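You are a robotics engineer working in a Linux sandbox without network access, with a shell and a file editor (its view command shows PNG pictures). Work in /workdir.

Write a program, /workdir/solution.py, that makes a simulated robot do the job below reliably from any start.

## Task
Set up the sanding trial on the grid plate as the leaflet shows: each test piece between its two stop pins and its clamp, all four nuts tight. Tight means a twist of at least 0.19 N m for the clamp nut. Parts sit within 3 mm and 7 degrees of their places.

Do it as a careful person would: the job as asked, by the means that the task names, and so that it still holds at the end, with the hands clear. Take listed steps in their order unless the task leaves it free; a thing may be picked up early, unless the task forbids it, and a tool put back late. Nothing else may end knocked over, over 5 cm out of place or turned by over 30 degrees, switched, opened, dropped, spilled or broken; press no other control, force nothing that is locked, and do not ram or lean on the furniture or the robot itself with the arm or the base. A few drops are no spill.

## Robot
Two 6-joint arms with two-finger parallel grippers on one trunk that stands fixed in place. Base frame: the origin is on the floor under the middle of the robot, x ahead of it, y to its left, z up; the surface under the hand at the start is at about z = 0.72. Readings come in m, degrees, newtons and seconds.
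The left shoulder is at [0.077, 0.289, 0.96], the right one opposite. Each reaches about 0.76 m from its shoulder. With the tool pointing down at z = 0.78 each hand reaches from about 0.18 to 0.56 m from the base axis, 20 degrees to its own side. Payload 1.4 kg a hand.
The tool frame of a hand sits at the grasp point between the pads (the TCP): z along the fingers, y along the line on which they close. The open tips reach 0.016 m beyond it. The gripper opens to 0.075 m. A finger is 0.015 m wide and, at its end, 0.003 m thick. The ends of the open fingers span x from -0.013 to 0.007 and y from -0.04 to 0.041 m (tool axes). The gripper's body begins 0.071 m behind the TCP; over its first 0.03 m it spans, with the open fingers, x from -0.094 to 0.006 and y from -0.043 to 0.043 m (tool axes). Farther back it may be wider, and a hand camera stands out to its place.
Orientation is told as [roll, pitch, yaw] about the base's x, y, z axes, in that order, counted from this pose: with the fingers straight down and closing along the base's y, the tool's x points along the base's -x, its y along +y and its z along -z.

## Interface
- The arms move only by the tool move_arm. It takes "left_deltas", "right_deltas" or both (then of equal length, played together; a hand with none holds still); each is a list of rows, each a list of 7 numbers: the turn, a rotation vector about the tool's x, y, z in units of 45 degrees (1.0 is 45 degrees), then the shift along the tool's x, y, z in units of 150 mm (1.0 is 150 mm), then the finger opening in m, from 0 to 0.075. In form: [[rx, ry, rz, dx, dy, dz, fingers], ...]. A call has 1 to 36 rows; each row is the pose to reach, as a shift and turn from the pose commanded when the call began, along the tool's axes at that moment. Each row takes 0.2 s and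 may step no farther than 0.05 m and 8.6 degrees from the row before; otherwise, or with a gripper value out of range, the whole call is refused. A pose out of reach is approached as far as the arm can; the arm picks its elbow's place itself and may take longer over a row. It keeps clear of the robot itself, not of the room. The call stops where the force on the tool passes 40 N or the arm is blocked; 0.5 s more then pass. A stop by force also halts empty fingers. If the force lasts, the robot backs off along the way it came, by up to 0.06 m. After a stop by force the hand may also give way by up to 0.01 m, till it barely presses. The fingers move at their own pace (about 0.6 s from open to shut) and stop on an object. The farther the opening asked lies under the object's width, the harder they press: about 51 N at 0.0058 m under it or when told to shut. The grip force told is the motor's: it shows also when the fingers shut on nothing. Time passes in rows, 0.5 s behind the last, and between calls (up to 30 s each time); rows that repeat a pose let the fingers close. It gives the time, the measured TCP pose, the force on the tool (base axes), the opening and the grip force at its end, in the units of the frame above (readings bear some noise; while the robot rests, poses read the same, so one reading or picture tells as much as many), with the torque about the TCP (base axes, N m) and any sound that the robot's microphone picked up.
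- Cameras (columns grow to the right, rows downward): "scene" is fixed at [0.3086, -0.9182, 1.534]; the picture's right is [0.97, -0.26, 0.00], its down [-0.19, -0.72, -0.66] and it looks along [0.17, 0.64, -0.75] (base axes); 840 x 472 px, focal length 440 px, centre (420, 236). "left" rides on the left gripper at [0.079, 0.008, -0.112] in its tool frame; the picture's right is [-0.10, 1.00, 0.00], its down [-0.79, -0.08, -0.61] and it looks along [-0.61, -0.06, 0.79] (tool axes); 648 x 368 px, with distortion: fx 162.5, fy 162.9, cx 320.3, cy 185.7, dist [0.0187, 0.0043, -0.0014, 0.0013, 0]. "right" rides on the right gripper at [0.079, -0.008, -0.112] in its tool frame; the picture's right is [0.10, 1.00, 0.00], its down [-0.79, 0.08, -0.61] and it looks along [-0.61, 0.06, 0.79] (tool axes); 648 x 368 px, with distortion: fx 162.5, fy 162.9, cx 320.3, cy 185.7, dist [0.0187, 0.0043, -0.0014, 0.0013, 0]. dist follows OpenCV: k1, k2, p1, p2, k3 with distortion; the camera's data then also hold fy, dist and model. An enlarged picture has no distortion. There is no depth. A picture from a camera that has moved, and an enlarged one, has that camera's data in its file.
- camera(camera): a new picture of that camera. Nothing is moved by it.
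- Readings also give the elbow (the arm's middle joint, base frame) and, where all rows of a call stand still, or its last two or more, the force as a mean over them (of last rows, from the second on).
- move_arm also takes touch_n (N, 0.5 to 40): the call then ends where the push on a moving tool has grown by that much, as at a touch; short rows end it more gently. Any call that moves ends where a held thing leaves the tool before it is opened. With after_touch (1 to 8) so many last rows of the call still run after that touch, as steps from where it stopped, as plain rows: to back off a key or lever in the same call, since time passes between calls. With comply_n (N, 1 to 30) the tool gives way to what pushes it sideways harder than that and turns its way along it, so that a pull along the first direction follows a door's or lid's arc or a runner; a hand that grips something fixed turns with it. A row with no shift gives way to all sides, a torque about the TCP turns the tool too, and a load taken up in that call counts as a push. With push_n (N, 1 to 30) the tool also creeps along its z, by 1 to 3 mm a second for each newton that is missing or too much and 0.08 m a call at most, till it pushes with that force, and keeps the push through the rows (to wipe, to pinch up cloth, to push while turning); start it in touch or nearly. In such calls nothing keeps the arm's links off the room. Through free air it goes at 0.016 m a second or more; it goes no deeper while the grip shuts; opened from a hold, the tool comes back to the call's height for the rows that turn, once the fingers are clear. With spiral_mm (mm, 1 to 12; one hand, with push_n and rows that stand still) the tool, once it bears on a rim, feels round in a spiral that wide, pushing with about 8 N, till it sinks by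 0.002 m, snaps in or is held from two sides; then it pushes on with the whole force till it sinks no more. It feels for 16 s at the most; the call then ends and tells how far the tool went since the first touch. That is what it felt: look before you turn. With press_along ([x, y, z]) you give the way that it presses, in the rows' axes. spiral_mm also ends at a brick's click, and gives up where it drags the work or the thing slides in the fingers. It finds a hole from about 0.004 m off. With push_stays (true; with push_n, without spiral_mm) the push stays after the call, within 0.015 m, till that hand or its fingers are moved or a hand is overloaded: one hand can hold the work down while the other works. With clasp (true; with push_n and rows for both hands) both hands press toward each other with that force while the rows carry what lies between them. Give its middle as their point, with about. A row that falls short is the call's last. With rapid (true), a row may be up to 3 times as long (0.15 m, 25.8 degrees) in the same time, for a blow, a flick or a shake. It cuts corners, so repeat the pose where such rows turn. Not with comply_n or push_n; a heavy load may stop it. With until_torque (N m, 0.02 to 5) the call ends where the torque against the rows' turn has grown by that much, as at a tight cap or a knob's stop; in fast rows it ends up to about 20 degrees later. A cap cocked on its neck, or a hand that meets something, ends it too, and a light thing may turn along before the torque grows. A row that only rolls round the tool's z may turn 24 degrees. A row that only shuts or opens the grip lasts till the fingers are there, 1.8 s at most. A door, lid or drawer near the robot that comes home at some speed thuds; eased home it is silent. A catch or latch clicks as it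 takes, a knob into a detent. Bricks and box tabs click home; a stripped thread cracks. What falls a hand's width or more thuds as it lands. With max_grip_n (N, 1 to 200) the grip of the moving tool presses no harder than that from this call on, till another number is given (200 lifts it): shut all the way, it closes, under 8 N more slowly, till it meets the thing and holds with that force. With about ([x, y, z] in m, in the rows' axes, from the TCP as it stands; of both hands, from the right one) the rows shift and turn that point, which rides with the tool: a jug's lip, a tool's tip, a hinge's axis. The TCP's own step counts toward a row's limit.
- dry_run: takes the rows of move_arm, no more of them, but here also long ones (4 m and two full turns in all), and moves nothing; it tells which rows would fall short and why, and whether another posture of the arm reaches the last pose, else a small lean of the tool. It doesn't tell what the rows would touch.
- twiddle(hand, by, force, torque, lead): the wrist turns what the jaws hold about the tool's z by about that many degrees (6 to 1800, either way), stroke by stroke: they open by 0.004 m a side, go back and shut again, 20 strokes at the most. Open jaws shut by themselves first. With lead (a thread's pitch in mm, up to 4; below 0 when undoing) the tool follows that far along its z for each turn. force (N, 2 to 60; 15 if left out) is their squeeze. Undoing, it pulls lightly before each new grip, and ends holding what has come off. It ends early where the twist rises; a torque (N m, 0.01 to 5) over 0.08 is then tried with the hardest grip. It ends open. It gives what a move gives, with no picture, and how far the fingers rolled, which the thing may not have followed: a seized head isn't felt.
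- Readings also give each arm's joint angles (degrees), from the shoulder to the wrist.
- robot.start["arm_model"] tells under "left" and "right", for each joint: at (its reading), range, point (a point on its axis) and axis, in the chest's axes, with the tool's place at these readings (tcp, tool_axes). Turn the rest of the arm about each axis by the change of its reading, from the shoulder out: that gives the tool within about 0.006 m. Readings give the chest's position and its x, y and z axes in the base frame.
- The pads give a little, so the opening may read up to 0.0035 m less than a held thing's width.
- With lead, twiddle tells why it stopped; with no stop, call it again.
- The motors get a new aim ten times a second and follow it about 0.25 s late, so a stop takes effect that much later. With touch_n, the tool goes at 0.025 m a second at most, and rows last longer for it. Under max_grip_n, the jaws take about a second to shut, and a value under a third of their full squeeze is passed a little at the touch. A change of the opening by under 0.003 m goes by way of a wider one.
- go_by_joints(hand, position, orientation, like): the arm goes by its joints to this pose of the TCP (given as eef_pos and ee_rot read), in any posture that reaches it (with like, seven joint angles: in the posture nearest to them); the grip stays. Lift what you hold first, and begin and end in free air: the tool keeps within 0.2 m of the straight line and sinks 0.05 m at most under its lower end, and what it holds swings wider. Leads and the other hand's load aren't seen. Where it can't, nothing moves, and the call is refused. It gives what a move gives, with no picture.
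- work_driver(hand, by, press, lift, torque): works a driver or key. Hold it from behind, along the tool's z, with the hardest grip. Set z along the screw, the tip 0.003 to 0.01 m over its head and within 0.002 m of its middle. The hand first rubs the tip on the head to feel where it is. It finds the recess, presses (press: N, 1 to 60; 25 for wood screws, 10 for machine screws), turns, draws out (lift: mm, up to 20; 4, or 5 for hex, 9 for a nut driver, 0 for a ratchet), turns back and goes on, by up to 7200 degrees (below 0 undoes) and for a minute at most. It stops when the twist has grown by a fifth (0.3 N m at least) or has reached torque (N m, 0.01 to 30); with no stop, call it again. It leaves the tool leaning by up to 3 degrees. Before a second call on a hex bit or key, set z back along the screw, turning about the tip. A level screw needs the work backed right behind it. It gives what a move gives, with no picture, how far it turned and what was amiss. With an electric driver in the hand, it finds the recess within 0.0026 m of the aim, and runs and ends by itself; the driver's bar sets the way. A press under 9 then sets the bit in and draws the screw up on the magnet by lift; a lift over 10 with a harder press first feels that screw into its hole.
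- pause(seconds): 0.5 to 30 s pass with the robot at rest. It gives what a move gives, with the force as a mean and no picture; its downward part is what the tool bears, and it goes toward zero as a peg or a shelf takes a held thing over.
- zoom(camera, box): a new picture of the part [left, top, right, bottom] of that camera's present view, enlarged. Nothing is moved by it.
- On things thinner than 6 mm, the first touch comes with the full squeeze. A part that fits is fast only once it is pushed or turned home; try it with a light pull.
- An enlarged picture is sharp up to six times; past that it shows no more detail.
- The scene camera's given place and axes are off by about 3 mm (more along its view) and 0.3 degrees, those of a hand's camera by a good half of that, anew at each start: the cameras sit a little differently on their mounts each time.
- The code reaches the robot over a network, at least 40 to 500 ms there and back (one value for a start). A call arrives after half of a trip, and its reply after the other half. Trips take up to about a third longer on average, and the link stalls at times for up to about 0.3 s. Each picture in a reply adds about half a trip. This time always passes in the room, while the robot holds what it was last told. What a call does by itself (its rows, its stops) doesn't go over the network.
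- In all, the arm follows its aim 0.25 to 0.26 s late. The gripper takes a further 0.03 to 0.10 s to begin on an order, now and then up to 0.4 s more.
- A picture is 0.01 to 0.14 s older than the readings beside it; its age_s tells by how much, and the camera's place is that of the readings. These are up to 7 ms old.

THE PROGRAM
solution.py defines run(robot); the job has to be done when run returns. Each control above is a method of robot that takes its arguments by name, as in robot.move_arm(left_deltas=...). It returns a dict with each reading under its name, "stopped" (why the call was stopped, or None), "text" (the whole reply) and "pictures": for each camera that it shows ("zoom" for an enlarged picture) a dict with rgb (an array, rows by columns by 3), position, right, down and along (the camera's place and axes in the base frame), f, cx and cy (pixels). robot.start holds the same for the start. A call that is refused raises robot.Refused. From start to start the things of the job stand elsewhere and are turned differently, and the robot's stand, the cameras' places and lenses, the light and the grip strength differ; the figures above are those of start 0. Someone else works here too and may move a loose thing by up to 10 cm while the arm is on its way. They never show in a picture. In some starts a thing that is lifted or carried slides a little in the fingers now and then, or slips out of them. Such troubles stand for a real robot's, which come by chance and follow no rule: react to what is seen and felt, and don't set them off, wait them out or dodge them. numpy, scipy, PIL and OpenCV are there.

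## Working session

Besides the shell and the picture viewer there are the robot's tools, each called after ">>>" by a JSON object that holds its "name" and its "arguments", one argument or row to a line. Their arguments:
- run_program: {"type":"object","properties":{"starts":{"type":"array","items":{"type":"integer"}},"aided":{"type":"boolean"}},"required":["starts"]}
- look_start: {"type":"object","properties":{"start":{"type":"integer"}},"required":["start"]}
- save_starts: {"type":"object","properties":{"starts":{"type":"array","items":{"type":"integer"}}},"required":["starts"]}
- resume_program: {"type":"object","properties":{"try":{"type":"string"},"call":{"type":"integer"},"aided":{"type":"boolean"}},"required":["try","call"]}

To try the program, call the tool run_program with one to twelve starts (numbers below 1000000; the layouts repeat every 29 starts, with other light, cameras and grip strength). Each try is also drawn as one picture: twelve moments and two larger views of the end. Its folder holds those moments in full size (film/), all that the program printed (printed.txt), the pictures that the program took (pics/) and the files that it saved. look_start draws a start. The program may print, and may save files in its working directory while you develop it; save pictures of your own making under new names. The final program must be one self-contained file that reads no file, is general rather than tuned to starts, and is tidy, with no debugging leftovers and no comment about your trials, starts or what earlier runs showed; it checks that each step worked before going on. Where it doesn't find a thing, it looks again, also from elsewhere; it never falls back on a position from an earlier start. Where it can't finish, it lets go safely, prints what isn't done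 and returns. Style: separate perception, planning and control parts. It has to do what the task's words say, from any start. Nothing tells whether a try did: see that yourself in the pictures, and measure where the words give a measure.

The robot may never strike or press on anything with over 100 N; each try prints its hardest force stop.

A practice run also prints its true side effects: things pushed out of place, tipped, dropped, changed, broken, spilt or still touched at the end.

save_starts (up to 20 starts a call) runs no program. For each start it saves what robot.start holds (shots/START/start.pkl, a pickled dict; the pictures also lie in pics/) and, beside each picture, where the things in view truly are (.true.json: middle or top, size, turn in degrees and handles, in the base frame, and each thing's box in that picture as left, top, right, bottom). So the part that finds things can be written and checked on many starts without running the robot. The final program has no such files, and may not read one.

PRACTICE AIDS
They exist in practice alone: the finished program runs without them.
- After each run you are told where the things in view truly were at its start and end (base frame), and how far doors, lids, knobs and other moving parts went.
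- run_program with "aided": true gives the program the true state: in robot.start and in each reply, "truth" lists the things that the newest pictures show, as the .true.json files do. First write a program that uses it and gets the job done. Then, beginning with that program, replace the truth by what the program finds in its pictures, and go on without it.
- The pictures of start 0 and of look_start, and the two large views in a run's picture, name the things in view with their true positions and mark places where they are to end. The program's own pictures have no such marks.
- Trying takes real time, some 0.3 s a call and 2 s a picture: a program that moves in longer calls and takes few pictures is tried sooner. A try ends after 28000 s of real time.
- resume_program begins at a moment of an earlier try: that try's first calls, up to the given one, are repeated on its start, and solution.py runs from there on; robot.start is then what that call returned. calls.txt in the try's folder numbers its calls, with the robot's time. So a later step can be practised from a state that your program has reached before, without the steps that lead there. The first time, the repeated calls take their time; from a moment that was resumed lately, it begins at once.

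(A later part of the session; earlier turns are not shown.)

```bash
cd /workdir && ls && wc -l src/*.py && cat build.sh && cat src/1_*.py src/2_*.py
```

```text
build.sh
dev
pics
runs
shots
solution.py
src
src_bak_021
src_bak_027
start0
  110 src/1_geometry.py
  127 src/2_parts.py
  510 src/3_perception.py
  332 src/4_planning.py
  273 src/5_control.py
  440 src/6_job.py
 1792 total
#!/bin/bash
# build.sh [experiment] -> development build; build.sh resume RUN CALL; build.sh final -> the clean program
cd /workdir
if [ "$1" = final ]; then cat src/[1-9]_*.py | grep -v '^ *dbg(' | grep -v ': dbg(' > solution.py
elif [ "$1" = resume ]; then cat src/[1-9]_*.py ${4:+dev/$4.py} dev/recorder.py | sed "s|^RESUME = None|RESUME = ('$(ls -d /workdir/runs/$2*)', $3)|" > solution.py
elif [ -n "$1" ]; then cat src/[1-9]_*.py dev/$1.py dev/recorder.py > solution.py
else cat src/[1-9]_*.py dev/recorder.py > solution.py; fi
python3 -m py_compile solution.py && rm -rf __pycache__
"""Sets up the sanding trial on the grid plate.

All places are kept in the plate's frame: the origin is the middle hole of row 1, x runs
from the studs to the holes, y to the left and z up from the plate's face. The joint
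readings only tell roughly where a hand is, so each hand camera keeps measuring its own
pose against the plate, and every grasp and every fit is lined up by sight.
"""
import copy
from dataclasses import dataclass

import cv2
import numpy as np
from scipy.spatial.transform import Rotation

MM = 0.001
DEG = np.pi / 180


# ======================================================================================
# Geometry
# ======================================================================================

def rot(vector):
    return cv2.Rodrigues(np.asarray(vector, float))[0]


def rotvec(matrix):
    return Rotation.from_matrix(matrix[:3, :3]).as_rotvec()


def frame(position=(0, 0, 0), axes=np.eye(3)):
    pose = np.eye(4)
    pose[:3, :3], pose[:3, 3] = axes, position
    return pose


def level(x, y, z, yaw=0.0):
    return frame((x, y, z), rot((0, 0, yaw)))


def inv(pose):
    return frame(-pose[:3, :3].T @ pose[:3, 3], pose[:3, :3].T)


def apply(pose, points):
    return np.asarray(points, float) @ pose[:3, :3].T + pose[:3, 3]


def shifted(pose, x=0.0, y=0.0, z=0.0):
    return frame((x, y, z)) @ pose


def slid(pose, eye, height):
    """A pose moved along the line of sight to a height."""
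    ray = (pose - eye)[:3, 3]
    return shifted(pose, *ray * (height - pose[2, 3]) / ray[2])


def nudge(twist, pivot):
    """The motion that turns by twist[3:] about the pivot and then shifts by twist[:3]."""
    turn = rot(twist[3:6])
    return frame(pivot + twist[:3] - turn @ pivot, turn)


def twist_between(start, end, pivot):
    motion = end @ inv(start)
    return np.r_[apply(motion, pivot) - pivot, rotvec(motion)]


def twist_map(pose, pivot):
    """Turns small motions along and about a pose's own axes into twists about the pivot."""
    axes = pose[:3, :3]
    lever = np.cross(axes.T, pivot - pose[:3, 3]).T
    return np.block([[axes, lever], [np.zeros((3, 3)), axes]])


def distance(a, b):
    return np.linalg.norm(a[:2, 3] - b[:2, 3])


def yaw_of(pose):
    return np.arctan2(-pose[0, 1], pose[1, 1])


def lean_of(pose):
    return np.arccos(np.clip(pose[2, 2], -1, 1))


def wrap(angle, period=2 * np.pi):
    return (angle + period / 2) % period - period / 2


def tool_axes(yaw, tilt):
    """Fingers down with the camera behind them, tilted tips forward and turned by yaw."""
    return rot((0, 0, yaw)) @ rot((0, -tilt, 0)) @ np.diag([-1.0, 1.0, -1.0])


def prism(outline, bottom, top):
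    return np.array([(x, y, z) for z in (bottom, top) for x, y in outline]) * MM


def box(length, width, bottom, top):
    return prism([(i * length / 2, j * width / 2) for i in (-1, 1) for j in (-1, 1)], bottom, top)


def cylinder(diameter, bottom, top):
    turns = np.arange(32) * np.pi / 16
    return prism(np.c_[np.cos(turns), np.sin(turns)] * diameter / 2, bottom, top)


# ======================================================================================
# The parts, and where the leaflet puts them
# ======================================================================================

@dataclass(frozen=True, eq=False)
class Kind:
    """A sort of part: convex solids in its own frame, and how to tell it and to hold it."""
    name: str
    colour: str
    solids: tuple
    symmetry: float = 0.0      # smallest turn that leaves it looking the same; 0 if round
    holds: tuple = ()          # a point between the pads, the line on which they close and the width, in mm
    mass: float = 0.03
    faces: tuple = ()          # further outlines that show, each with the colour inside it
    leans: tuple = (0,)        # the angles, in degrees, at which it can rest on a level

    @property
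    def corners(self):
        return np.concatenate(self.solids)

    @property
    def size(self):
        return np.ptp(self.corners, axis=0)

    @property
    def middle(self):
        return self.corners.min(0) + self.size / 2

    def resting(self, lean=0):
        """Its pose when it rests at this lean with its middle over the origin."""
        axes = rot((0, lean * DEG, 0))
        return frame((*-(axes @ self.middle)[:2], -(self.corners @ axes[2]).min()), axes)


@dataclass(eq=False)
class Thing:
    kind: Kind
    pose: np.ndarray
    score: float = 1.0         # how well it matched when it was last seen
    seated: bool = False       # whether its stem is out of sight in a hole

    @property
    def solids(self):
        return [apply(self.pose, solid) for solid in self.kind.solids[:1 if self.seated else None]]

    @property
    def corners(self):
        return np.concatenate(self.solids)

    @property
    def middle(self):
        return apply(self.pose, self.kind.middle)

    @property
    def upright(self):
        return lean_of(self.pose) < 20 * DEG

    @property
    def symmetry(self):
        return self.kind.symmetry or (0.0 if abs(self.pose[2, 2]) > 0.94 else 2 * np.pi)

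    def turned_from(self, pose):
        return wrap(yaw_of(self.pose) - yaw_of(pose), self.symmetry) if self.symmetry else 0.0


def test_piece(name, colour, length, mass):
    holds = [((0, 0, 13), (0, 1, 0), 50), ((0, 0, 13), (1, 0, 0), length)]
    bevelled = np.r_[box(length, 48.4, 0.8, 27.2), box(length - 1.6, 50, 0.8, 27.2), box(length - 1.6, 48.4, 0, 28)]
    return Kind(name + " test piece", colour, (bevelled,), np.pi, tuple(hold for hold in holds if hold[2] < 70), mass)


def round_holds(height, width):
    return tuple(((0, 0, height), (np.cos(a), np.sin(a), 0), width) for a in np.arange(0, 180, 15) * DEG)


BEECH = test_piece("beech", "wood", 132, 0.13)
PRIMED = test_piece("primed", "grey", 100, 0.15)
BRASS = test_piece("brass", "yellow", 36, 0.42)
LACQUERED = test_piece("lacquered", "red", 68, 0.1)
PIN = Kind("stop pin", "black", (np.r_[cylinder(12.9, 0, 15.2), cylinder(11.4, 0, 16)],
                                 np.r_[cylinder(7.9, -10, 0), cylinder(4.5, -12, 0)]),
           holds=round_holds(9.5, 13), leans=(90, 180))
CLAMP_OUTLINE = [(-14.9, -10.8), (23.8, -17.8), (32.6, -17.8), (32.6, 17.8), (23.8, 17.8), (-14.9, 10.8)]
CLAMP = Kind("clamp", "blue", (prism(CLAMP_OUTLINE, 0, 10),), 2 * np.pi,
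             (((3, 0, 6), (0, 1, 0), 31), ((9.5, 0, 6), (1, 0, 0), 49)), 0.06,
             ((prism(CLAMP_OUTLINE, 10, 10), "blue"), (cylinder(9, 9.4, 9.4), "not blue")))
NUT = Kind("nut", "black", (np.r_[cylinder(25, 4.8, 15), cylinder(23.5, 4.8, 15.6)], cylinder(16, 0, 4.8)),
           holds=round_holds(9.5, 25), leans=(0, 47, 90, 180))
RACK = Kind("pin rack", "wood", (box(80, 160, 0, 21),), np.pi)
RACK_SEATS = [level(x * MM, y * MM, RACK.size[2]) for x in (-20, 20) for y in (60, 20, -20, -60)]

TABLE_HEIGHT = 0.72
TABLE = -16 * MM
PITCH = 32 * MM
PLATE_NEAR, PLATE_FAR, PLATE_SIDE = -110.2 * MM, 118.2 * MM, 184.4 * MM
PLATE = Kind("grid plate", "steel", (box(228.4, 368.8, -16, 0) + (4 * MM, 0, 0),))
HOLES = np.array([(row * PITCH, column * PITCH, -0.6 * MM) for row in range(4) for column in range(-5, 6)])
LETTERS = np.array([(-98.1, 116.3, 0), (-97.8, 21, 0), (-97.8, -74.6, 0), (-98.1, -171.4, 0)]) * MM
STUD = Kind("stud", "steel", (cylinder(8, 0, 20),))
STUD_X = -77.9 * MM

# Each station's letter, its middle line, the row of its pins and its test piece.
STATIONS = (("A", 4.5 * PITCH, 4, BEECH), ("B", 1.5 * PITCH, 3, PRIMED),
            ("C", -1.5 * PITCH, 1, BRASS), ("D", -4.5 * PITCH, 2, LACQUERED))
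PIECES = tuple(piece for *_, piece in STATIONS)
STUD_FEET = np.array([(STUD_X, y, 0) for _, y, _, _ in STATIONS])


@dataclass(frozen=True, eq=False)
class Step:
    letter: str
    kind: Kind
    place: np.ndarray


def leaflet_steps():
    """All that is to be done, in the leaflet's order."""
    pins, pieces, clamps, nuts = [], [], [], []
    for letter, y, row, piece in STATIONS:
        x = (row - 1) * PITCH
        pins += [Step(letter, PIN, level(x, y + side * PITCH / 2, 0)) for side in (1, -1)]
        pieces.append(Step(letter, piece, level(x - (PIN.size[0] + piece.size[0]) / 2, y, 0)))
        clamps.append(Step(letter, CLAMP, level(STUD_X, y, 0)))
        nuts.append(Step(letter, NUT, level(STUD_X, y, CLAMP.size[2])))
    return pins + pieces + clamps + nuts
```

```bash
cd /workdir && cat src/3_*.py
```

```text
# ======================================================================================
# Perception
# ======================================================================================

# Weights on the logarithms of red, green and blue that make a colour stand out; any one of several may do.
CONTRAST = {
    "shade": [(-0.33, -0.34, -0.33)], "black": [(0.2, -1.3, 0.1), (0.1, 0, -1.1), (-0.9, 0, 0)],
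    "blue": [(-1, 0, 1)], "not blue": [(1, 0, -1)], "red": [(1, -1, 0)], "yellow": [(0.5, 0.5, -1)],
    "wood": [(1, 0, -1)], "grey": [(1, -2, 1), (-0.4, -0.5, -0.4)], "steel": [(1.5, -1, 0.5)],
}


FINGER = np.array([(-55, -60, 21), (-13, -28, 7.3), (15.5, -6, 2.3)])     # z, front edge and thickness in mm


def finger_solids(opening):
    """Both fingers, each as two convex solids in the tool's frame."""
    solids = []
    for side in (-1, 1):
        cuts = [np.array([(x, side * (opening / 2 / MM + y), z) for x in (6, front) for y in (0, thick)]) * MM
                for z, front, thick in FINGER]
        solids += [np.r_[cuts[0], cuts[1]], np.r_[cuts[1], cuts[2]]]
    return solids


def colour_cast(rgb):
    """The gains that undo a camera's tint, taken from the green of the table."""
    pixels = cv2.GaussianBlur(rgb, (0, 0), 1.5).reshape(-1, 3).astype(np.float32) + 1
    green = pixels[(2 * pixels[:, 1] > 1.12 * (pixels[:, 0] + pixels[:, 2])) & (pixels[:, 1] > pixels[:, 0])
                   & (pixels[:, 1] > 50)]
    if len(green) < 1000:
        return np.ones(3, np.float32)
    return (np.array([0.79, 1.0, 0.87]) / np.median(green / green[:, 1:2], axis=0)).astype(np.float32)


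class View:
    """One picture, with the pose of its camera and the part of it that the gripper hides."""

    def __init__(self, picture, gains):
        self.log = np.log(picture["rgb"].astype(np.float32) * gains + 6)
        self.focal = np.array([picture["f"], picture.get("fy", picture["f"])])
        self.centre = np.array([picture["cx"], picture["cy"]])
        self.lens = picture.get("dist")
        left, _, right = np.linalg.svd(np.stack([picture[k] for k in ("right", "down", "along")], 1))
        self.pose = frame(picture["position"], left @ right)
        self.hidden = np.zeros(self.log.shape[:2], np.uint8)
        self._colours = None

    def pixels(self, points):
        seen = apply(inv(self.pose), points)
        depth = np.maximum(seen[..., 2], 1e-3)
        x, y = seen[..., 0] / depth, seen[..., 1] / depth
        if self.lens is not None:
            k1, k2, p1, p2, k3 = self.lens
            r2 = np.minimum(x * x + y * y, 12)
            gain = 1 + r2 * (k1 + r2 * (k2 + r2 * k3))
            x, y = (x * gain + 2 * p1 * x * y + p2 * (r2 + 2 * x * x),
                    y * gain + 2 * p2 * x * y + p1 * (r2 + 2 * y * y))
        return np.stack([x, y], -1) * self.focal + self.centre - 0.5

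    def on_level(self, pixel, height):
        """Where the ray through a pixel meets a level, or None."""
        flat = (np.asarray(pixel, float) + 0.5 - self.centre) / self.focal
        if self.lens is not None:
            flat = cv2.undistortPoints(flat.reshape(1, 1, 2), np.eye(3), np.asarray(self.lens, float)).ravel()
        ray = self.pose[:3, :3] @ np.r_[flat, 1]
        if ray[2] > -0.15 * np.linalg.norm(ray):
            return None
        return self.pose[:3, 3] + ray * (height - self.pose[2, 3]) / ray[2]

    def scale(self, point):
        """Pixels to a metre at a point."""
        return self.focal[0] / max(apply(inv(self.pose), point)[2], 0.02)

    def covers(self, pixels):
        return ((pixels >= 0) & (pixels <= np.array(self.hidden.shape[::-1]) - 1)).all(-1)

    def sample(self, pixels, colour):
        """A colour's contrasts at a grid of pixels; NaN where the picture shows nothing."""
        grid = np.clip(pixels, -1e4, 1e4).astype(np.float32)
        values = cv2.remap(self.log, grid, None, cv2.INTER_LINEAR) @ np.array(CONTRAST[colour], np.float32).T
        hidden = cv2.remap(self.hidden, grid, None, cv2.INTER_NEAREST)
        return np.where((self.covers(pixels) & (hidden == 0))[..., None], values, np.nan)

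    def silhouette(self, solids, origin=(0, 0), shape=None):
        mask = np.zeros(self.hidden.shape if shape is None else shape, np.uint8)
        for solid in solids:
            corners = np.clip(self.pixels(solid) - origin, -5000, 5000)
            cv2.fillConvexPoly(mask, cv2.convexHull(np.round(corners * 16).astype(np.int32)), 1, shift=4)
        return mask

    def hide(self, solids, margin=1.0 * MM):
        width = 2 * int(np.ceil(margin * self.focal[0] / 0.14)) + 1
        self.hidden |= cv2.dilate(self.silhouette(solids), np.ones((width, width), np.uint8))

    def without(self, things):
        """The same picture with these things hidden too."""
        self.colours()
        view = copy.copy(self)
        view.hidden = self.hidden.copy()
        view.hide([solid for thing in things for solid in thing.solids
                   if apply(inv(self.pose), solid)[:, 2].min() > 0.01])
        return view

    def colours(self):
        """A mask of each colour that the job's things have, and of the table's green."""
        if self._colours is None:
            log = cv2.GaussianBlur(self.log, (0, 0), 0.7)
            red, blue, light = log[..., 0] - log[..., 1], log[..., 2] - log[..., 1], log.mean(-1)
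            green = (red + blue < -0.19) & (red < -0.07)
            usual = np.median(light[(self.hidden == 0) & (light > np.percentile(light, 30))])
            vivid = {"blue": blue - red > 0.38, "red": (red > 0.55) & (blue > -0.4),
                     "yellow": (blue < -0.75) & (red < 0.55), "wood": (red > 0.1) & (blue < -0.22) & (blue > -0.75)}
            plain = ~np.any(list(vivid.values()), axis=0)
            black = (light < usual - 0.72) | (~green & plain & (light < usual - 0.5))
            self._colours = dict(vivid, green=green, black=black & ~vivid["blue"] & ~vivid["red"],
                                 grey=plain & ~green)
        return self._colours


@dataclass
class Marks:
    """Model points, and how far each was seen from its place along a direction in the picture."""
    points: np.ndarray
    pixels: np.ndarray
    normals: np.ndarray
    noise: np.ndarray
    is_edge: np.ndarray
    sought: int = 0

    @staticmethod
    def join(parts):
        names = ("points", "pixels", "normals", "noise", "is_edge")
        return Marks(*(np.concatenate([getattr(p, n) for p in parts]) for n in names), sum(p.sought for p in parts))


def edge_marks(view, points, normals, colour, reach):
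    """Looks along each outward normal for the place where the colour's contrast falls off."""
    if not len(points):
        return Marks(np.zeros((0, 3)), np.zeros((0, 2)), np.zeros((0, 2)), np.zeros(0), np.zeros(0))
    reach = int(np.ceil(reach))
    start = view.pixels(points)
    steps = np.arange(-reach - 2, reach + 3)
    line = start[:, None] + steps[:, None] * normals[:, None]
    along = normals[:, None, ::-1] * (1, -1)
    profile = np.mean([view.sample(line + side * along, colour) for side in (-1, 0, 1)], axis=0)
    drop = (profile[:, :-4] + 2 * profile[:, 1:-3] - 2 * profile[:, 3:-1] - profile[:, 4:]).max(-1) / 3
    visible = np.isfinite(drop[:, reach - 1:reach + 2]).all(1)
    liking = np.nan_to_num(drop, nan=-9) * (1 - 0.4 * (steps[2:-2] / reach) ** 2)
    best = np.clip(liking.argmax(1), 1, 2 * reach - 1)
    before, peak, after = (drop[np.arange(len(points)), best + k] for k in (-1, 0, 1))
    good = visible & (peak > 0.1) & (peak >= before) & (peak >= after)
    offset = best - reach + 0.5 * (before - after) / (before - 2 * peak + after - 1e-9)
    count = good.sum()
    noise = (0.45 + 0.06 * reach) * np.sqrt(max(1, count / 80))
    return Marks(points[good], (start + offset[:, None] * normals)[good], normals[good],
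                 np.full(count, noise), np.ones(count), visible.sum())


def outline_marks(view, solids, colour, reach):
    """Edge marks along the joint silhouette of convex solids."""
    hulls = []
    for solid in solids:
        pixels = view.pixels(solid)
        hulls.append(cv2.convexHull(pixels.astype(np.float32), returnPoints=False).ravel())
    points, normals = [np.zeros((0, 3))], [np.zeros((0, 2))]
    for solid, hull in zip(solids, hulls):
        corners = np.r_[solid[hull], solid[hull[:1]]]
        lengths = np.linalg.norm(np.diff(view.pixels(corners), axis=0), axis=1) + 1e-9
        ends = np.cumsum(lengths)
        places = np.linspace(0, ends[-1], int(np.clip(ends[-1] / 3, 16, 160)), endpoint=False)
        side = np.searchsorted(ends, places, side="right")
        run = corners[side + 1] - corners[side]
        found = corners[side + 1] - run * ((ends[side] - places) / lengths[side])[:, None]
        pixels = view.pixels(found)
        tangent = view.pixels(found + 0.01 * run) - pixels
        outward = tangent[:, ::-1] * (1, -1) / (np.linalg.norm(tangent, axis=1)[:, None] + 1e-12)
        free = np.ones(len(found), bool)
        for other, other_hull in zip(solids, hulls):
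            if other is not solid:
                contour = view.pixels(other[other_hull]).astype(np.float32)
                free &= [cv2.pointPolygonTest(contour, tuple(p), False) < 0 for p in pixels + 2 * outward]
        points.append(found[free])
        normals.append(outward[free])
    return edge_marks(view, np.concatenate(points), np.concatenate(normals), colour, reach)


def spot_marks(view, points, seen, blur):
    """Marks for points that were found again in both directions."""
    points, seen = np.reshape(points, (-1, 3)), np.reshape(seen, (-1, 3))
    noise = np.array([np.hypot(0.25, blur * view.scale(p)) for p in points])
    return Marks(np.tile(points, (2, 1)), np.tile(view.pixels(seen), (2, 1)), np.repeat(np.eye(2), len(points), 0),
                 np.tile(noise, 2), np.zeros(2 * len(points)))


def flat_patch(view, pose, centre, half, step):
    """The brightness of a square of the plate's face, as if seen from straight above."""
    line = np.arange(-half, half + 1) * step
    grid = np.stack([*np.meshgrid(line, line, indexing="ij"), np.zeros((len(line),) * 2)], -1)
    return np.exp(-view.sample(view.pixels(apply(pose, centre + grid)), "shade")[..., 0]), grid


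def hole_marks(view, pose, reach):
    step, half = 0.5 * MM, 14
    slack = int(np.ceil(reach / step))
    line = np.arange(-half, half + 1) * step
    template = np.clip((np.hypot(*np.meshgrid(line, line)) - 3.7 * MM) / MM, 0, 1).astype(np.float32)
    holes, seen = [], []
    for hole in HOLES[view.covers(view.pixels(apply(pose, HOLES)))]:
        patch, _ = flat_patch(view, pose, hole, half + slack, step)
        if np.isnan(patch[slack:-slack, slack:-slack]).any():
            continue
        face = np.nanmedian(patch)
        match = cv2.matchTemplate(np.fmin(patch, face).astype(np.float32), template, cv2.TM_CCOEFF_NORMED)
        i, j = np.unravel_index(match.argmax(), match.shape)
        if match[i, j] > 0.62 and 0 < i < 2 * slack and 0 < j < 2 * slack:
            peak = [0.5 * (a - c) / (a - 2 * b + c - 1e-9) for a, b, c in (match[i - 1:i + 2, j], match[i, j - 1:j + 2])]
            holes.append(hole)
            seen.append(hole + np.array([i + peak[0] - slack, j + peak[1] - slack, 0]) * step)
    return spot_marks(view, apply(pose, np.reshape(holes, (-1, 3))), apply(pose, np.reshape(seen, (-1, 3))),
                      0.15 * MM + 0.03 * reach)


def letter_marks(view, pose):
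    letters, seen = [], []
    for letter in LETTERS:
        patch, grid = flat_patch(view, pose, letter, 24, 0.4 * MM)
        if np.isfinite(patch).all():
            ink = np.clip((0.8 - patch / np.median(patch)) / 0.3, 0, 1)
            if 80 < ink.sum() < 700 and ink.sum() - ink[2:-2, 2:-2].sum() < 2:
                letters.append(letter)
                seen.append(letter + np.average(grid.reshape(-1, 3), axis=0, weights=ink.ravel()))
    return spot_marks(view, apply(pose, np.reshape(letters, (-1, 3))), apply(pose, np.reshape(seen, (-1, 3))),
                      0.4 * MM)


def rim_marks(view, pose, reach):
    """Edge marks along the four edges of the plate's face."""
    corners = apply(pose, [(PLATE_NEAR, -PLATE_SIDE, 0), (PLATE_FAR, -PLATE_SIDE, 0),
                           (PLATE_FAR, PLATE_SIDE, 0), (PLATE_NEAR, PLATE_SIDE, 0)])
    runs = np.repeat(np.roll(corners, -1, 0) - corners, 40, 0)
    points = np.repeat(corners, 40, 0) + runs * np.tile(np.linspace(0.03, 0.97, 40), 4)[:, None]
    tangent = view.pixels(points + 0.002 * runs) - view.pixels(points)
    normals = tangent[:, ::-1] * (-1, 1) / (np.linalg.norm(tangent, axis=1)[:, None] + 1e-12)
    marks = edge_marks(view, points, normals, "steel", max(2, reach * view.scale(pose[:3, 3])))
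    marks.noise *= 2
    return marks


@dataclass
class Fit:
    """How a model has to be moved, about a pivot, to match a picture."""
    twist: np.ndarray
    spread: np.ndarray
    edges: float        # share of the visible outline that matches
    spots: int          # holes and letters that match


def fit_model(view, measure, reaches, prior, pivot):
    """Moves a model until the marks from measure(motion, reach) agree with it, within a prior spread."""
    weight = np.zeros((7, 7))
    weight[:6, :6], weight[6, 6] = np.linalg.inv(prior), 1 / 0.4 ** 2
    state = np.zeros(7)             # the twist, and how much wider than life the edges look
    for reach in reaches:
        motion = nudge(state, pivot)
        marks = measure(motion, reach)
        points = apply(inv(motion), marks.points)

        def misses(x):
            gaps = ((view.pixels(apply(nudge(x, pivot), points)) - marks.pixels) * marks.normals).sum(1)
            return gaps + x[6] * marks.is_edge

        for tolerance in (8, 4, 2, 1.5, 1.5):
            miss = misses(state)
            slopes = np.stack([(misses(state + 1e-5 * e) - miss) / 1e-5 for e in np.eye(7)], 1)
            trust = 1 / (marks.noise ** 2 + (miss / tolerance) ** 2) / (1 + (miss / (3 * tolerance * marks.noise)) ** 2)
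            information = slopes.T @ (slopes * trust[:, None]) + weight
            state = state - np.linalg.solve(information, slopes.T @ (trust * miss) + weight @ state)
    allowed = np.where(marks.is_edge, 0.3 * MM * view.scale(pivot), 2 * marks.noise)
    close = np.abs(misses(state)) < np.clip(allowed, 1.5, np.where(marks.is_edge, 2.2, np.inf))
    return Fit(state[:6], np.linalg.inv(information)[:6, :6],
               (close * marks.is_edge).sum() / max(marks.sought, 12), int((close * (1 - marks.is_edge)).sum()) // 2)


def fit_plate(view, things, clamps, prior, pivot):
    """Fits the plate, as far as it shows between the things, and the clamps that sit on its studs."""
    view = view.without([thing for thing in things if thing not in clamps])
    face = view.without(clamps)
    outlines = [apply(shifted(clamp.pose, *min((stud - clamp.pose[:3, 3] for stud in STUD_FEET), key=np.linalg.norm)), solid)
                for clamp in clamps for solid in (CLAMP.solids[0], CLAMP.faces[0][0])
                if distance(clamp.pose, view.pose) < 0.2]
    doubt = np.sqrt(np.trace((twist_map(frame(pivot), np.zeros(3)) @ prior @ twist_map(frame(pivot), np.zeros(3)).T)[:2, :2]))

    def measure(pose, reach):
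        marks = [rim_marks(face, pose, reach)]
        if reach < 13 * MM:
            marks.append(hole_marks(face, pose, reach))
            for solid in outlines:
                marks.append(outline_marks(view, [apply(pose, solid)], "blue", max(2, reach * view.scale(solid[0]))))
                marks[-1].noise *= 3
        if reach < 3 * MM:
            marks.append(letter_marks(face, pose))
        return Marks.join(marks)

    reaches = [r * MM for r in (30, 16) if doubt > r * MM / 3] + [np.clip(4 * doubt, 6 * MM, 12 * MM), 2.5 * MM]
    return fit_model(view, measure, reaches, prior, pivot)


def fit_solids(view, groups, reach, prior, pivot):
    """Fits groups of (solids, colour) that move as one, starting from up to reach off."""
    def measure(motion, pixels):
        return Marks.join([outline_marks(view, [apply(motion, s) for s in solids], colour, pixels)
                           for solids, colour in groups])

    first = max(4.0, reach * view.scale(groups[0][0][0].mean(0)))
    return fit_model(view, measure, np.geomspace(first, 3, 4), prior, pivot)


def find_plate(view):
    """The plate's rough pose in the frame of the view's camera pose: a grey rectangle on green."""
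    step = 4 * MM
    xs, ys = np.arange(0.1, 0.8, step), np.arange(-0.8, 0.5, step)
    height = TABLE_HEIGHT - TABLE
    pixels = view.pixels(np.stack([*np.meshgrid(xs, ys, indexing="ij"), np.full((len(xs), len(ys)), height)], -1))
    colours = view.colours()
    votes = ((colours["grey"] & ~colours["black"]) * 1.0 - colours["green"]) * (view.hidden == 0)
    votes = cv2.remap(votes.astype(np.float32), np.clip(pixels, -1e4, 1e4).astype(np.float32), None, cv2.INTER_LINEAR)
    x, y = np.meshgrid(*[np.arange(-62, 63) * step] * 2, indexing="ij")
    best, pose = 0.0, None
    for yaw in np.arange(-44, 45, 2) * DEG:
        u, v = x * np.cos(yaw) + y * np.sin(yaw), y * np.cos(yaw) - x * np.sin(yaw)
        outside = np.maximum(np.maximum(PLATE_NEAR - u, u - PLATE_FAR), np.abs(v) - PLATE_SIDE)
        shape = (outside < 0) / (outside < 0).sum() - ((outside > 0) & (outside < 0.02)) / ((outside > 0) & (outside < 0.02)).sum()
        match = cv2.filter2D(votes, -1, shape.astype(np.float32), borderType=cv2.BORDER_CONSTANT)
        i, j = np.unravel_index(match.argmax(), match.shape)
        if match[i, j] > best:
            best, pose = match[i, j], level(xs[i], ys[j], height, yaw)
    return pose if best > 0.9 else None


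def surface_at(point):
    on_plate = PLATE_NEAR < point[0] < PLATE_FAR and abs(point[1]) < PLATE_SIDE
    return 0.0 if on_plate else TABLE


def colour_mask(view, kind):
    """The pixels that may belong to a kind of part. Glare makes black look grey, which counts off the plate."""
    colours = view.colours()
    if kind is RACK:
        return colours["wood"] | colours["black"]
    if kind.colour not in ("black", "grey"):
        return colours[kind.colour]
    x, y = np.meshgrid(np.linspace(PLATE_NEAR, PLATE_FAR, 9), np.linspace(-PLATE_SIDE, PLATE_SIDE, 13))
    points = np.array([(*spot, z) for spot in zip(x.ravel(), y.ravel()) for z in (TABLE, 0)])
    points = points[apply(inv(view.pose), points)[:, 2] > 0.02]
    on_plate = cv2.dilate(view.silhouette([points] if len(points) else []), np.ones((5, 5), np.uint8)) > 0
    return (colours["black"] & (kind.colour == "black")) | (colours["grey"] & ~on_plate)


def find_things(view, kind, lean=0):
    """Everything in a picture that has the colour and the silhouette of a kind of part resting at a lean."""
    rest = kind.resting(lean)
    mask = (colour_mask(view, kind) & (view.hidden == 0)).astype(np.uint8)
    votes = ((2.0 * mask - 1) * (view.hidden == 0)).astype(np.float32)
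    solids = [apply(rest, solid) for solid in kind.solids]
    middle = np.concatenate(solids).mean(0)
    symmetry = Thing(kind, rest).symmetry
    count, labels, stats, centres = cv2.connectedComponentsWithStats(mask)
    found = []
    for blob in range(1, count):
        spot = view.on_level(centres[blob], middle[2] + TABLE) if stats[blob, 4] >= 12 else None
        if spot is None or np.linalg.norm(spot[:2]) > 0.8:
            continue
        spot = view.on_level(centres[blob], middle[2] + surface_at(spot))
        here = []
        for yaw in np.arange(0, max(symmetry, 1e-3), 7.5 * DEG):
            pose = level(*spot, yaw) @ frame(-middle)
            placed = [apply(pose, solid) for solid in solids]
            pixels = view.pixels(np.concatenate(placed))
            area = cv2.contourArea(cv2.convexHull(pixels.astype(np.float32)))
            if not 0.4 < stats[blob, 4] / max(area, 1) < 4.5 or area > 60000:
                continue
            border = int(max(2, 0.1 * np.sqrt(area)))
            origin = np.floor(pixels.min(0)) - border
            shape = (np.ceil(pixels.max(0)) + border - origin + 1).astype(int)
            inner = view.silhouette(placed, origin, shape[::-1])
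            ring = cv2.dilate(inner, np.ones((2 * border + 1,) * 2, np.uint8)) - inner
            template = (0.6 * inner / inner.sum() - 0.4 * ring / ring.sum()).astype(np.float32)
            play = (np.maximum(stats[blob, 2:4] - shape, 0) // 2 + 3 * border).astype(int)
            window = cv2.warpAffine(votes, np.c_[np.eye(2), play - origin], tuple(shape + 2 * play), flags=cv2.INTER_NEAREST)
            match = cv2.matchTemplate(window, template, cv2.TM_CCORR)
            for i, j in np.argwhere((match > 0.55) & (match == cv2.dilate(match, np.ones((9, 9))))):
                moved = view.on_level(centres[blob] + (j, i) - play, spot[2])
                if moved is not None:
                    here.append(Thing(kind, shifted(pose, *(moved - spot)) @ rest, float(match[i, j])))
        found += here
    return distinct(found)


def same_place(a, b):
    return np.linalg.norm((a.middle - b.middle)[:2]) < 0.65 * a.kind.size[:2].min()


def distinct(things):
    """The best of the things that stand in the same place."""
    kept = []
    for thing in sorted(things, key=lambda t: -t.score):
        if not any(same_place(thing, other) for other in kept):
            kept.append(thing)
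    return kept


def colour_share(view, thing):
    """How much of a thing's silhouette has its colour; None if the picture shows too little of it."""
    if not view.covers(view.pixels(thing.corners)).all():
        return None
    inside = view.silhouette(thing.solids[:1]) > 0
    shown = inside & (view.hidden == 0)
    if shown.sum() < max(20, 0.6 * inside.sum()):
        return None
    return colour_mask(view, thing.kind)[shown].mean()


def refine(view, thing, spread, reach, axes=np.eye(3)):
    """A thing fitted to its outline in a picture; spread holds its doubt in mm and degrees along the axes."""
    turn = np.kron(np.eye(2), axes)
    prior = turn @ np.diag((np.array(spread) * np.repeat([MM, DEG], 3)) ** 2) @ turn.T
    outlines = [thing.solids] + [thing.solids[:1]] * (thing.kind is PIN and not thing.seated)
    faces = [([apply(thing.pose, face)], colour) for face, colour in thing.kind.faces]
    fit = fit_solids(view, [(solids, thing.kind.colour) for solids in outlines] + faces, reach, prior, thing.middle)
    return Thing(thing.kind, nudge(fit.twist, thing.middle) @ thing.pose, fit.edges, thing.seated)


def refine_resting(view, thing, reach, height_doubt=1.0):
    turn = 8 if thing.symmetry else 0.01
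    return refine(view, thing, (reach / MM, reach / MM, height_doubt, 0.1, 0.1, turn), reach)


CELL = 10 * MM


class Bench:
    """What is known to lie where."""

    def __init__(self):
        self.plate = Thing(PLATE, np.eye(4))
        self.studs = [Thing(STUD, frame(foot)) for foot in STUD_FEET]
        self.placed, self.loose = [], []
        self.fallen = set()                               # the kinds of which one may lie tipped over
        self.spots = np.stack(np.meshgrid(np.arange(-0.3, 0.4, CELL), np.arange(-0.6, 0.6, CELL), TABLE), -1)[:, :, 0]
        self.bare = np.zeros(self.spots.shape[:2], bool)  # the spots where the table itself has been seen

    def of_kind(self, kind):
        return [thing for thing in self.loose if thing.kind is kind]

    def around(self, thing=None):
        return [other for other in [self.plate] + self.studs + self.placed + self.loose if other is not thing]

    def clear_view(self, view, thing):
        """The view without the things that may cover a thing or run together with it."""
        eye = view.pose[:3, 3]
        nearer = np.linalg.norm(thing.middle - eye)
        return view.without([other for other in self.studs + self.placed + self.loose
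                             if other.kind is not RACK and not (other.kind is thing.kind and same_place(thing, other))
                             and other.corners[:, 2].max() > thing.middle[2]
                             and (other.kind.colour == thing.kind.colour or np.linalg.norm(other.middle - eye) < nearer)])

    def notice(self, view, kinds):
        """Brings the list of loose things up to date with a wide picture."""
        eye = view.pose[:3, 3]
        sight = 0.12 + 0.9 * (eye[2] - TABLE)

        def near(thing):
            return distance(view.pose, thing.pose) < sight

        green = (view.colours()["green"] & (view.hidden == 0)).astype(np.uint8)
        green = cv2.remap(green, np.clip(view.pixels(self.spots), -1e4, 1e4).astype(np.float32), None, cv2.INTER_NEAREST)
        self.bare |= (green > 0) & (np.linalg.norm(self.spots - eye, axis=-1) < np.hypot(sight, eye[2] - TABLE))
        for thing in [t for t in self.loose if near(t)]:
            share = colour_share(self.clear_view(view, thing), thing)
            if share is not None and share < 0.35:
                self.loose.remove(thing)
        for kind in kinds:
            for thing in filter(near, self._sightings(view, kind)):
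                if any(other.kind is kind and same_place(thing, other) for other in self.placed):
                    continue
                thing = refine_resting(self.clear_view(view, thing), thing, 5 * MM, 0.3)
                if thing.score > 0.72:
                    self._enter(thing)

    def _sightings(self, view, kind):
        racks = self.of_kind(RACK) if kind is PIN else []
        seated = [Thing(PIN, rack.pose @ seat, seated=True) for rack in racks for seat in RACK_SEATS]
        seated = [pin for pin in seated if (colour_share(view, pin) or 0) > 0.7]
        leans = [lean for lean in kind.leans if lean == 0 or kind in self.fallen]
        return seated + [thing for lean in leans for thing in find_things(view.without(self.placed + seated), kind, lean)]

    def _enter(self, thing):
        rivals = [other for other in self.loose if {thing.kind, other.kind} != {PIN, RACK}
                  and (same_place(thing, other) or same_place(other, thing))]
        known = [other for other in rivals if other.kind is thing.kind and abs(lean_of(other.pose) - lean_of(thing.pose)) < 20 * DEG]
        if known:
            old = known[0]
            spare = yaw_of(thing.pose) - yaw_of(old.pose) - thing.turned_from(old.pose)
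            old.pose, old.score, old.seated = nudge(np.r_[np.zeros(5), -spare], thing.middle) @ thing.pose, thing.score, thing.seated
        elif all(other.score < thing.score for other in rivals):
            self.loose = [other for other in self.loose if other not in rivals]
            self.loose.append(thing)
```

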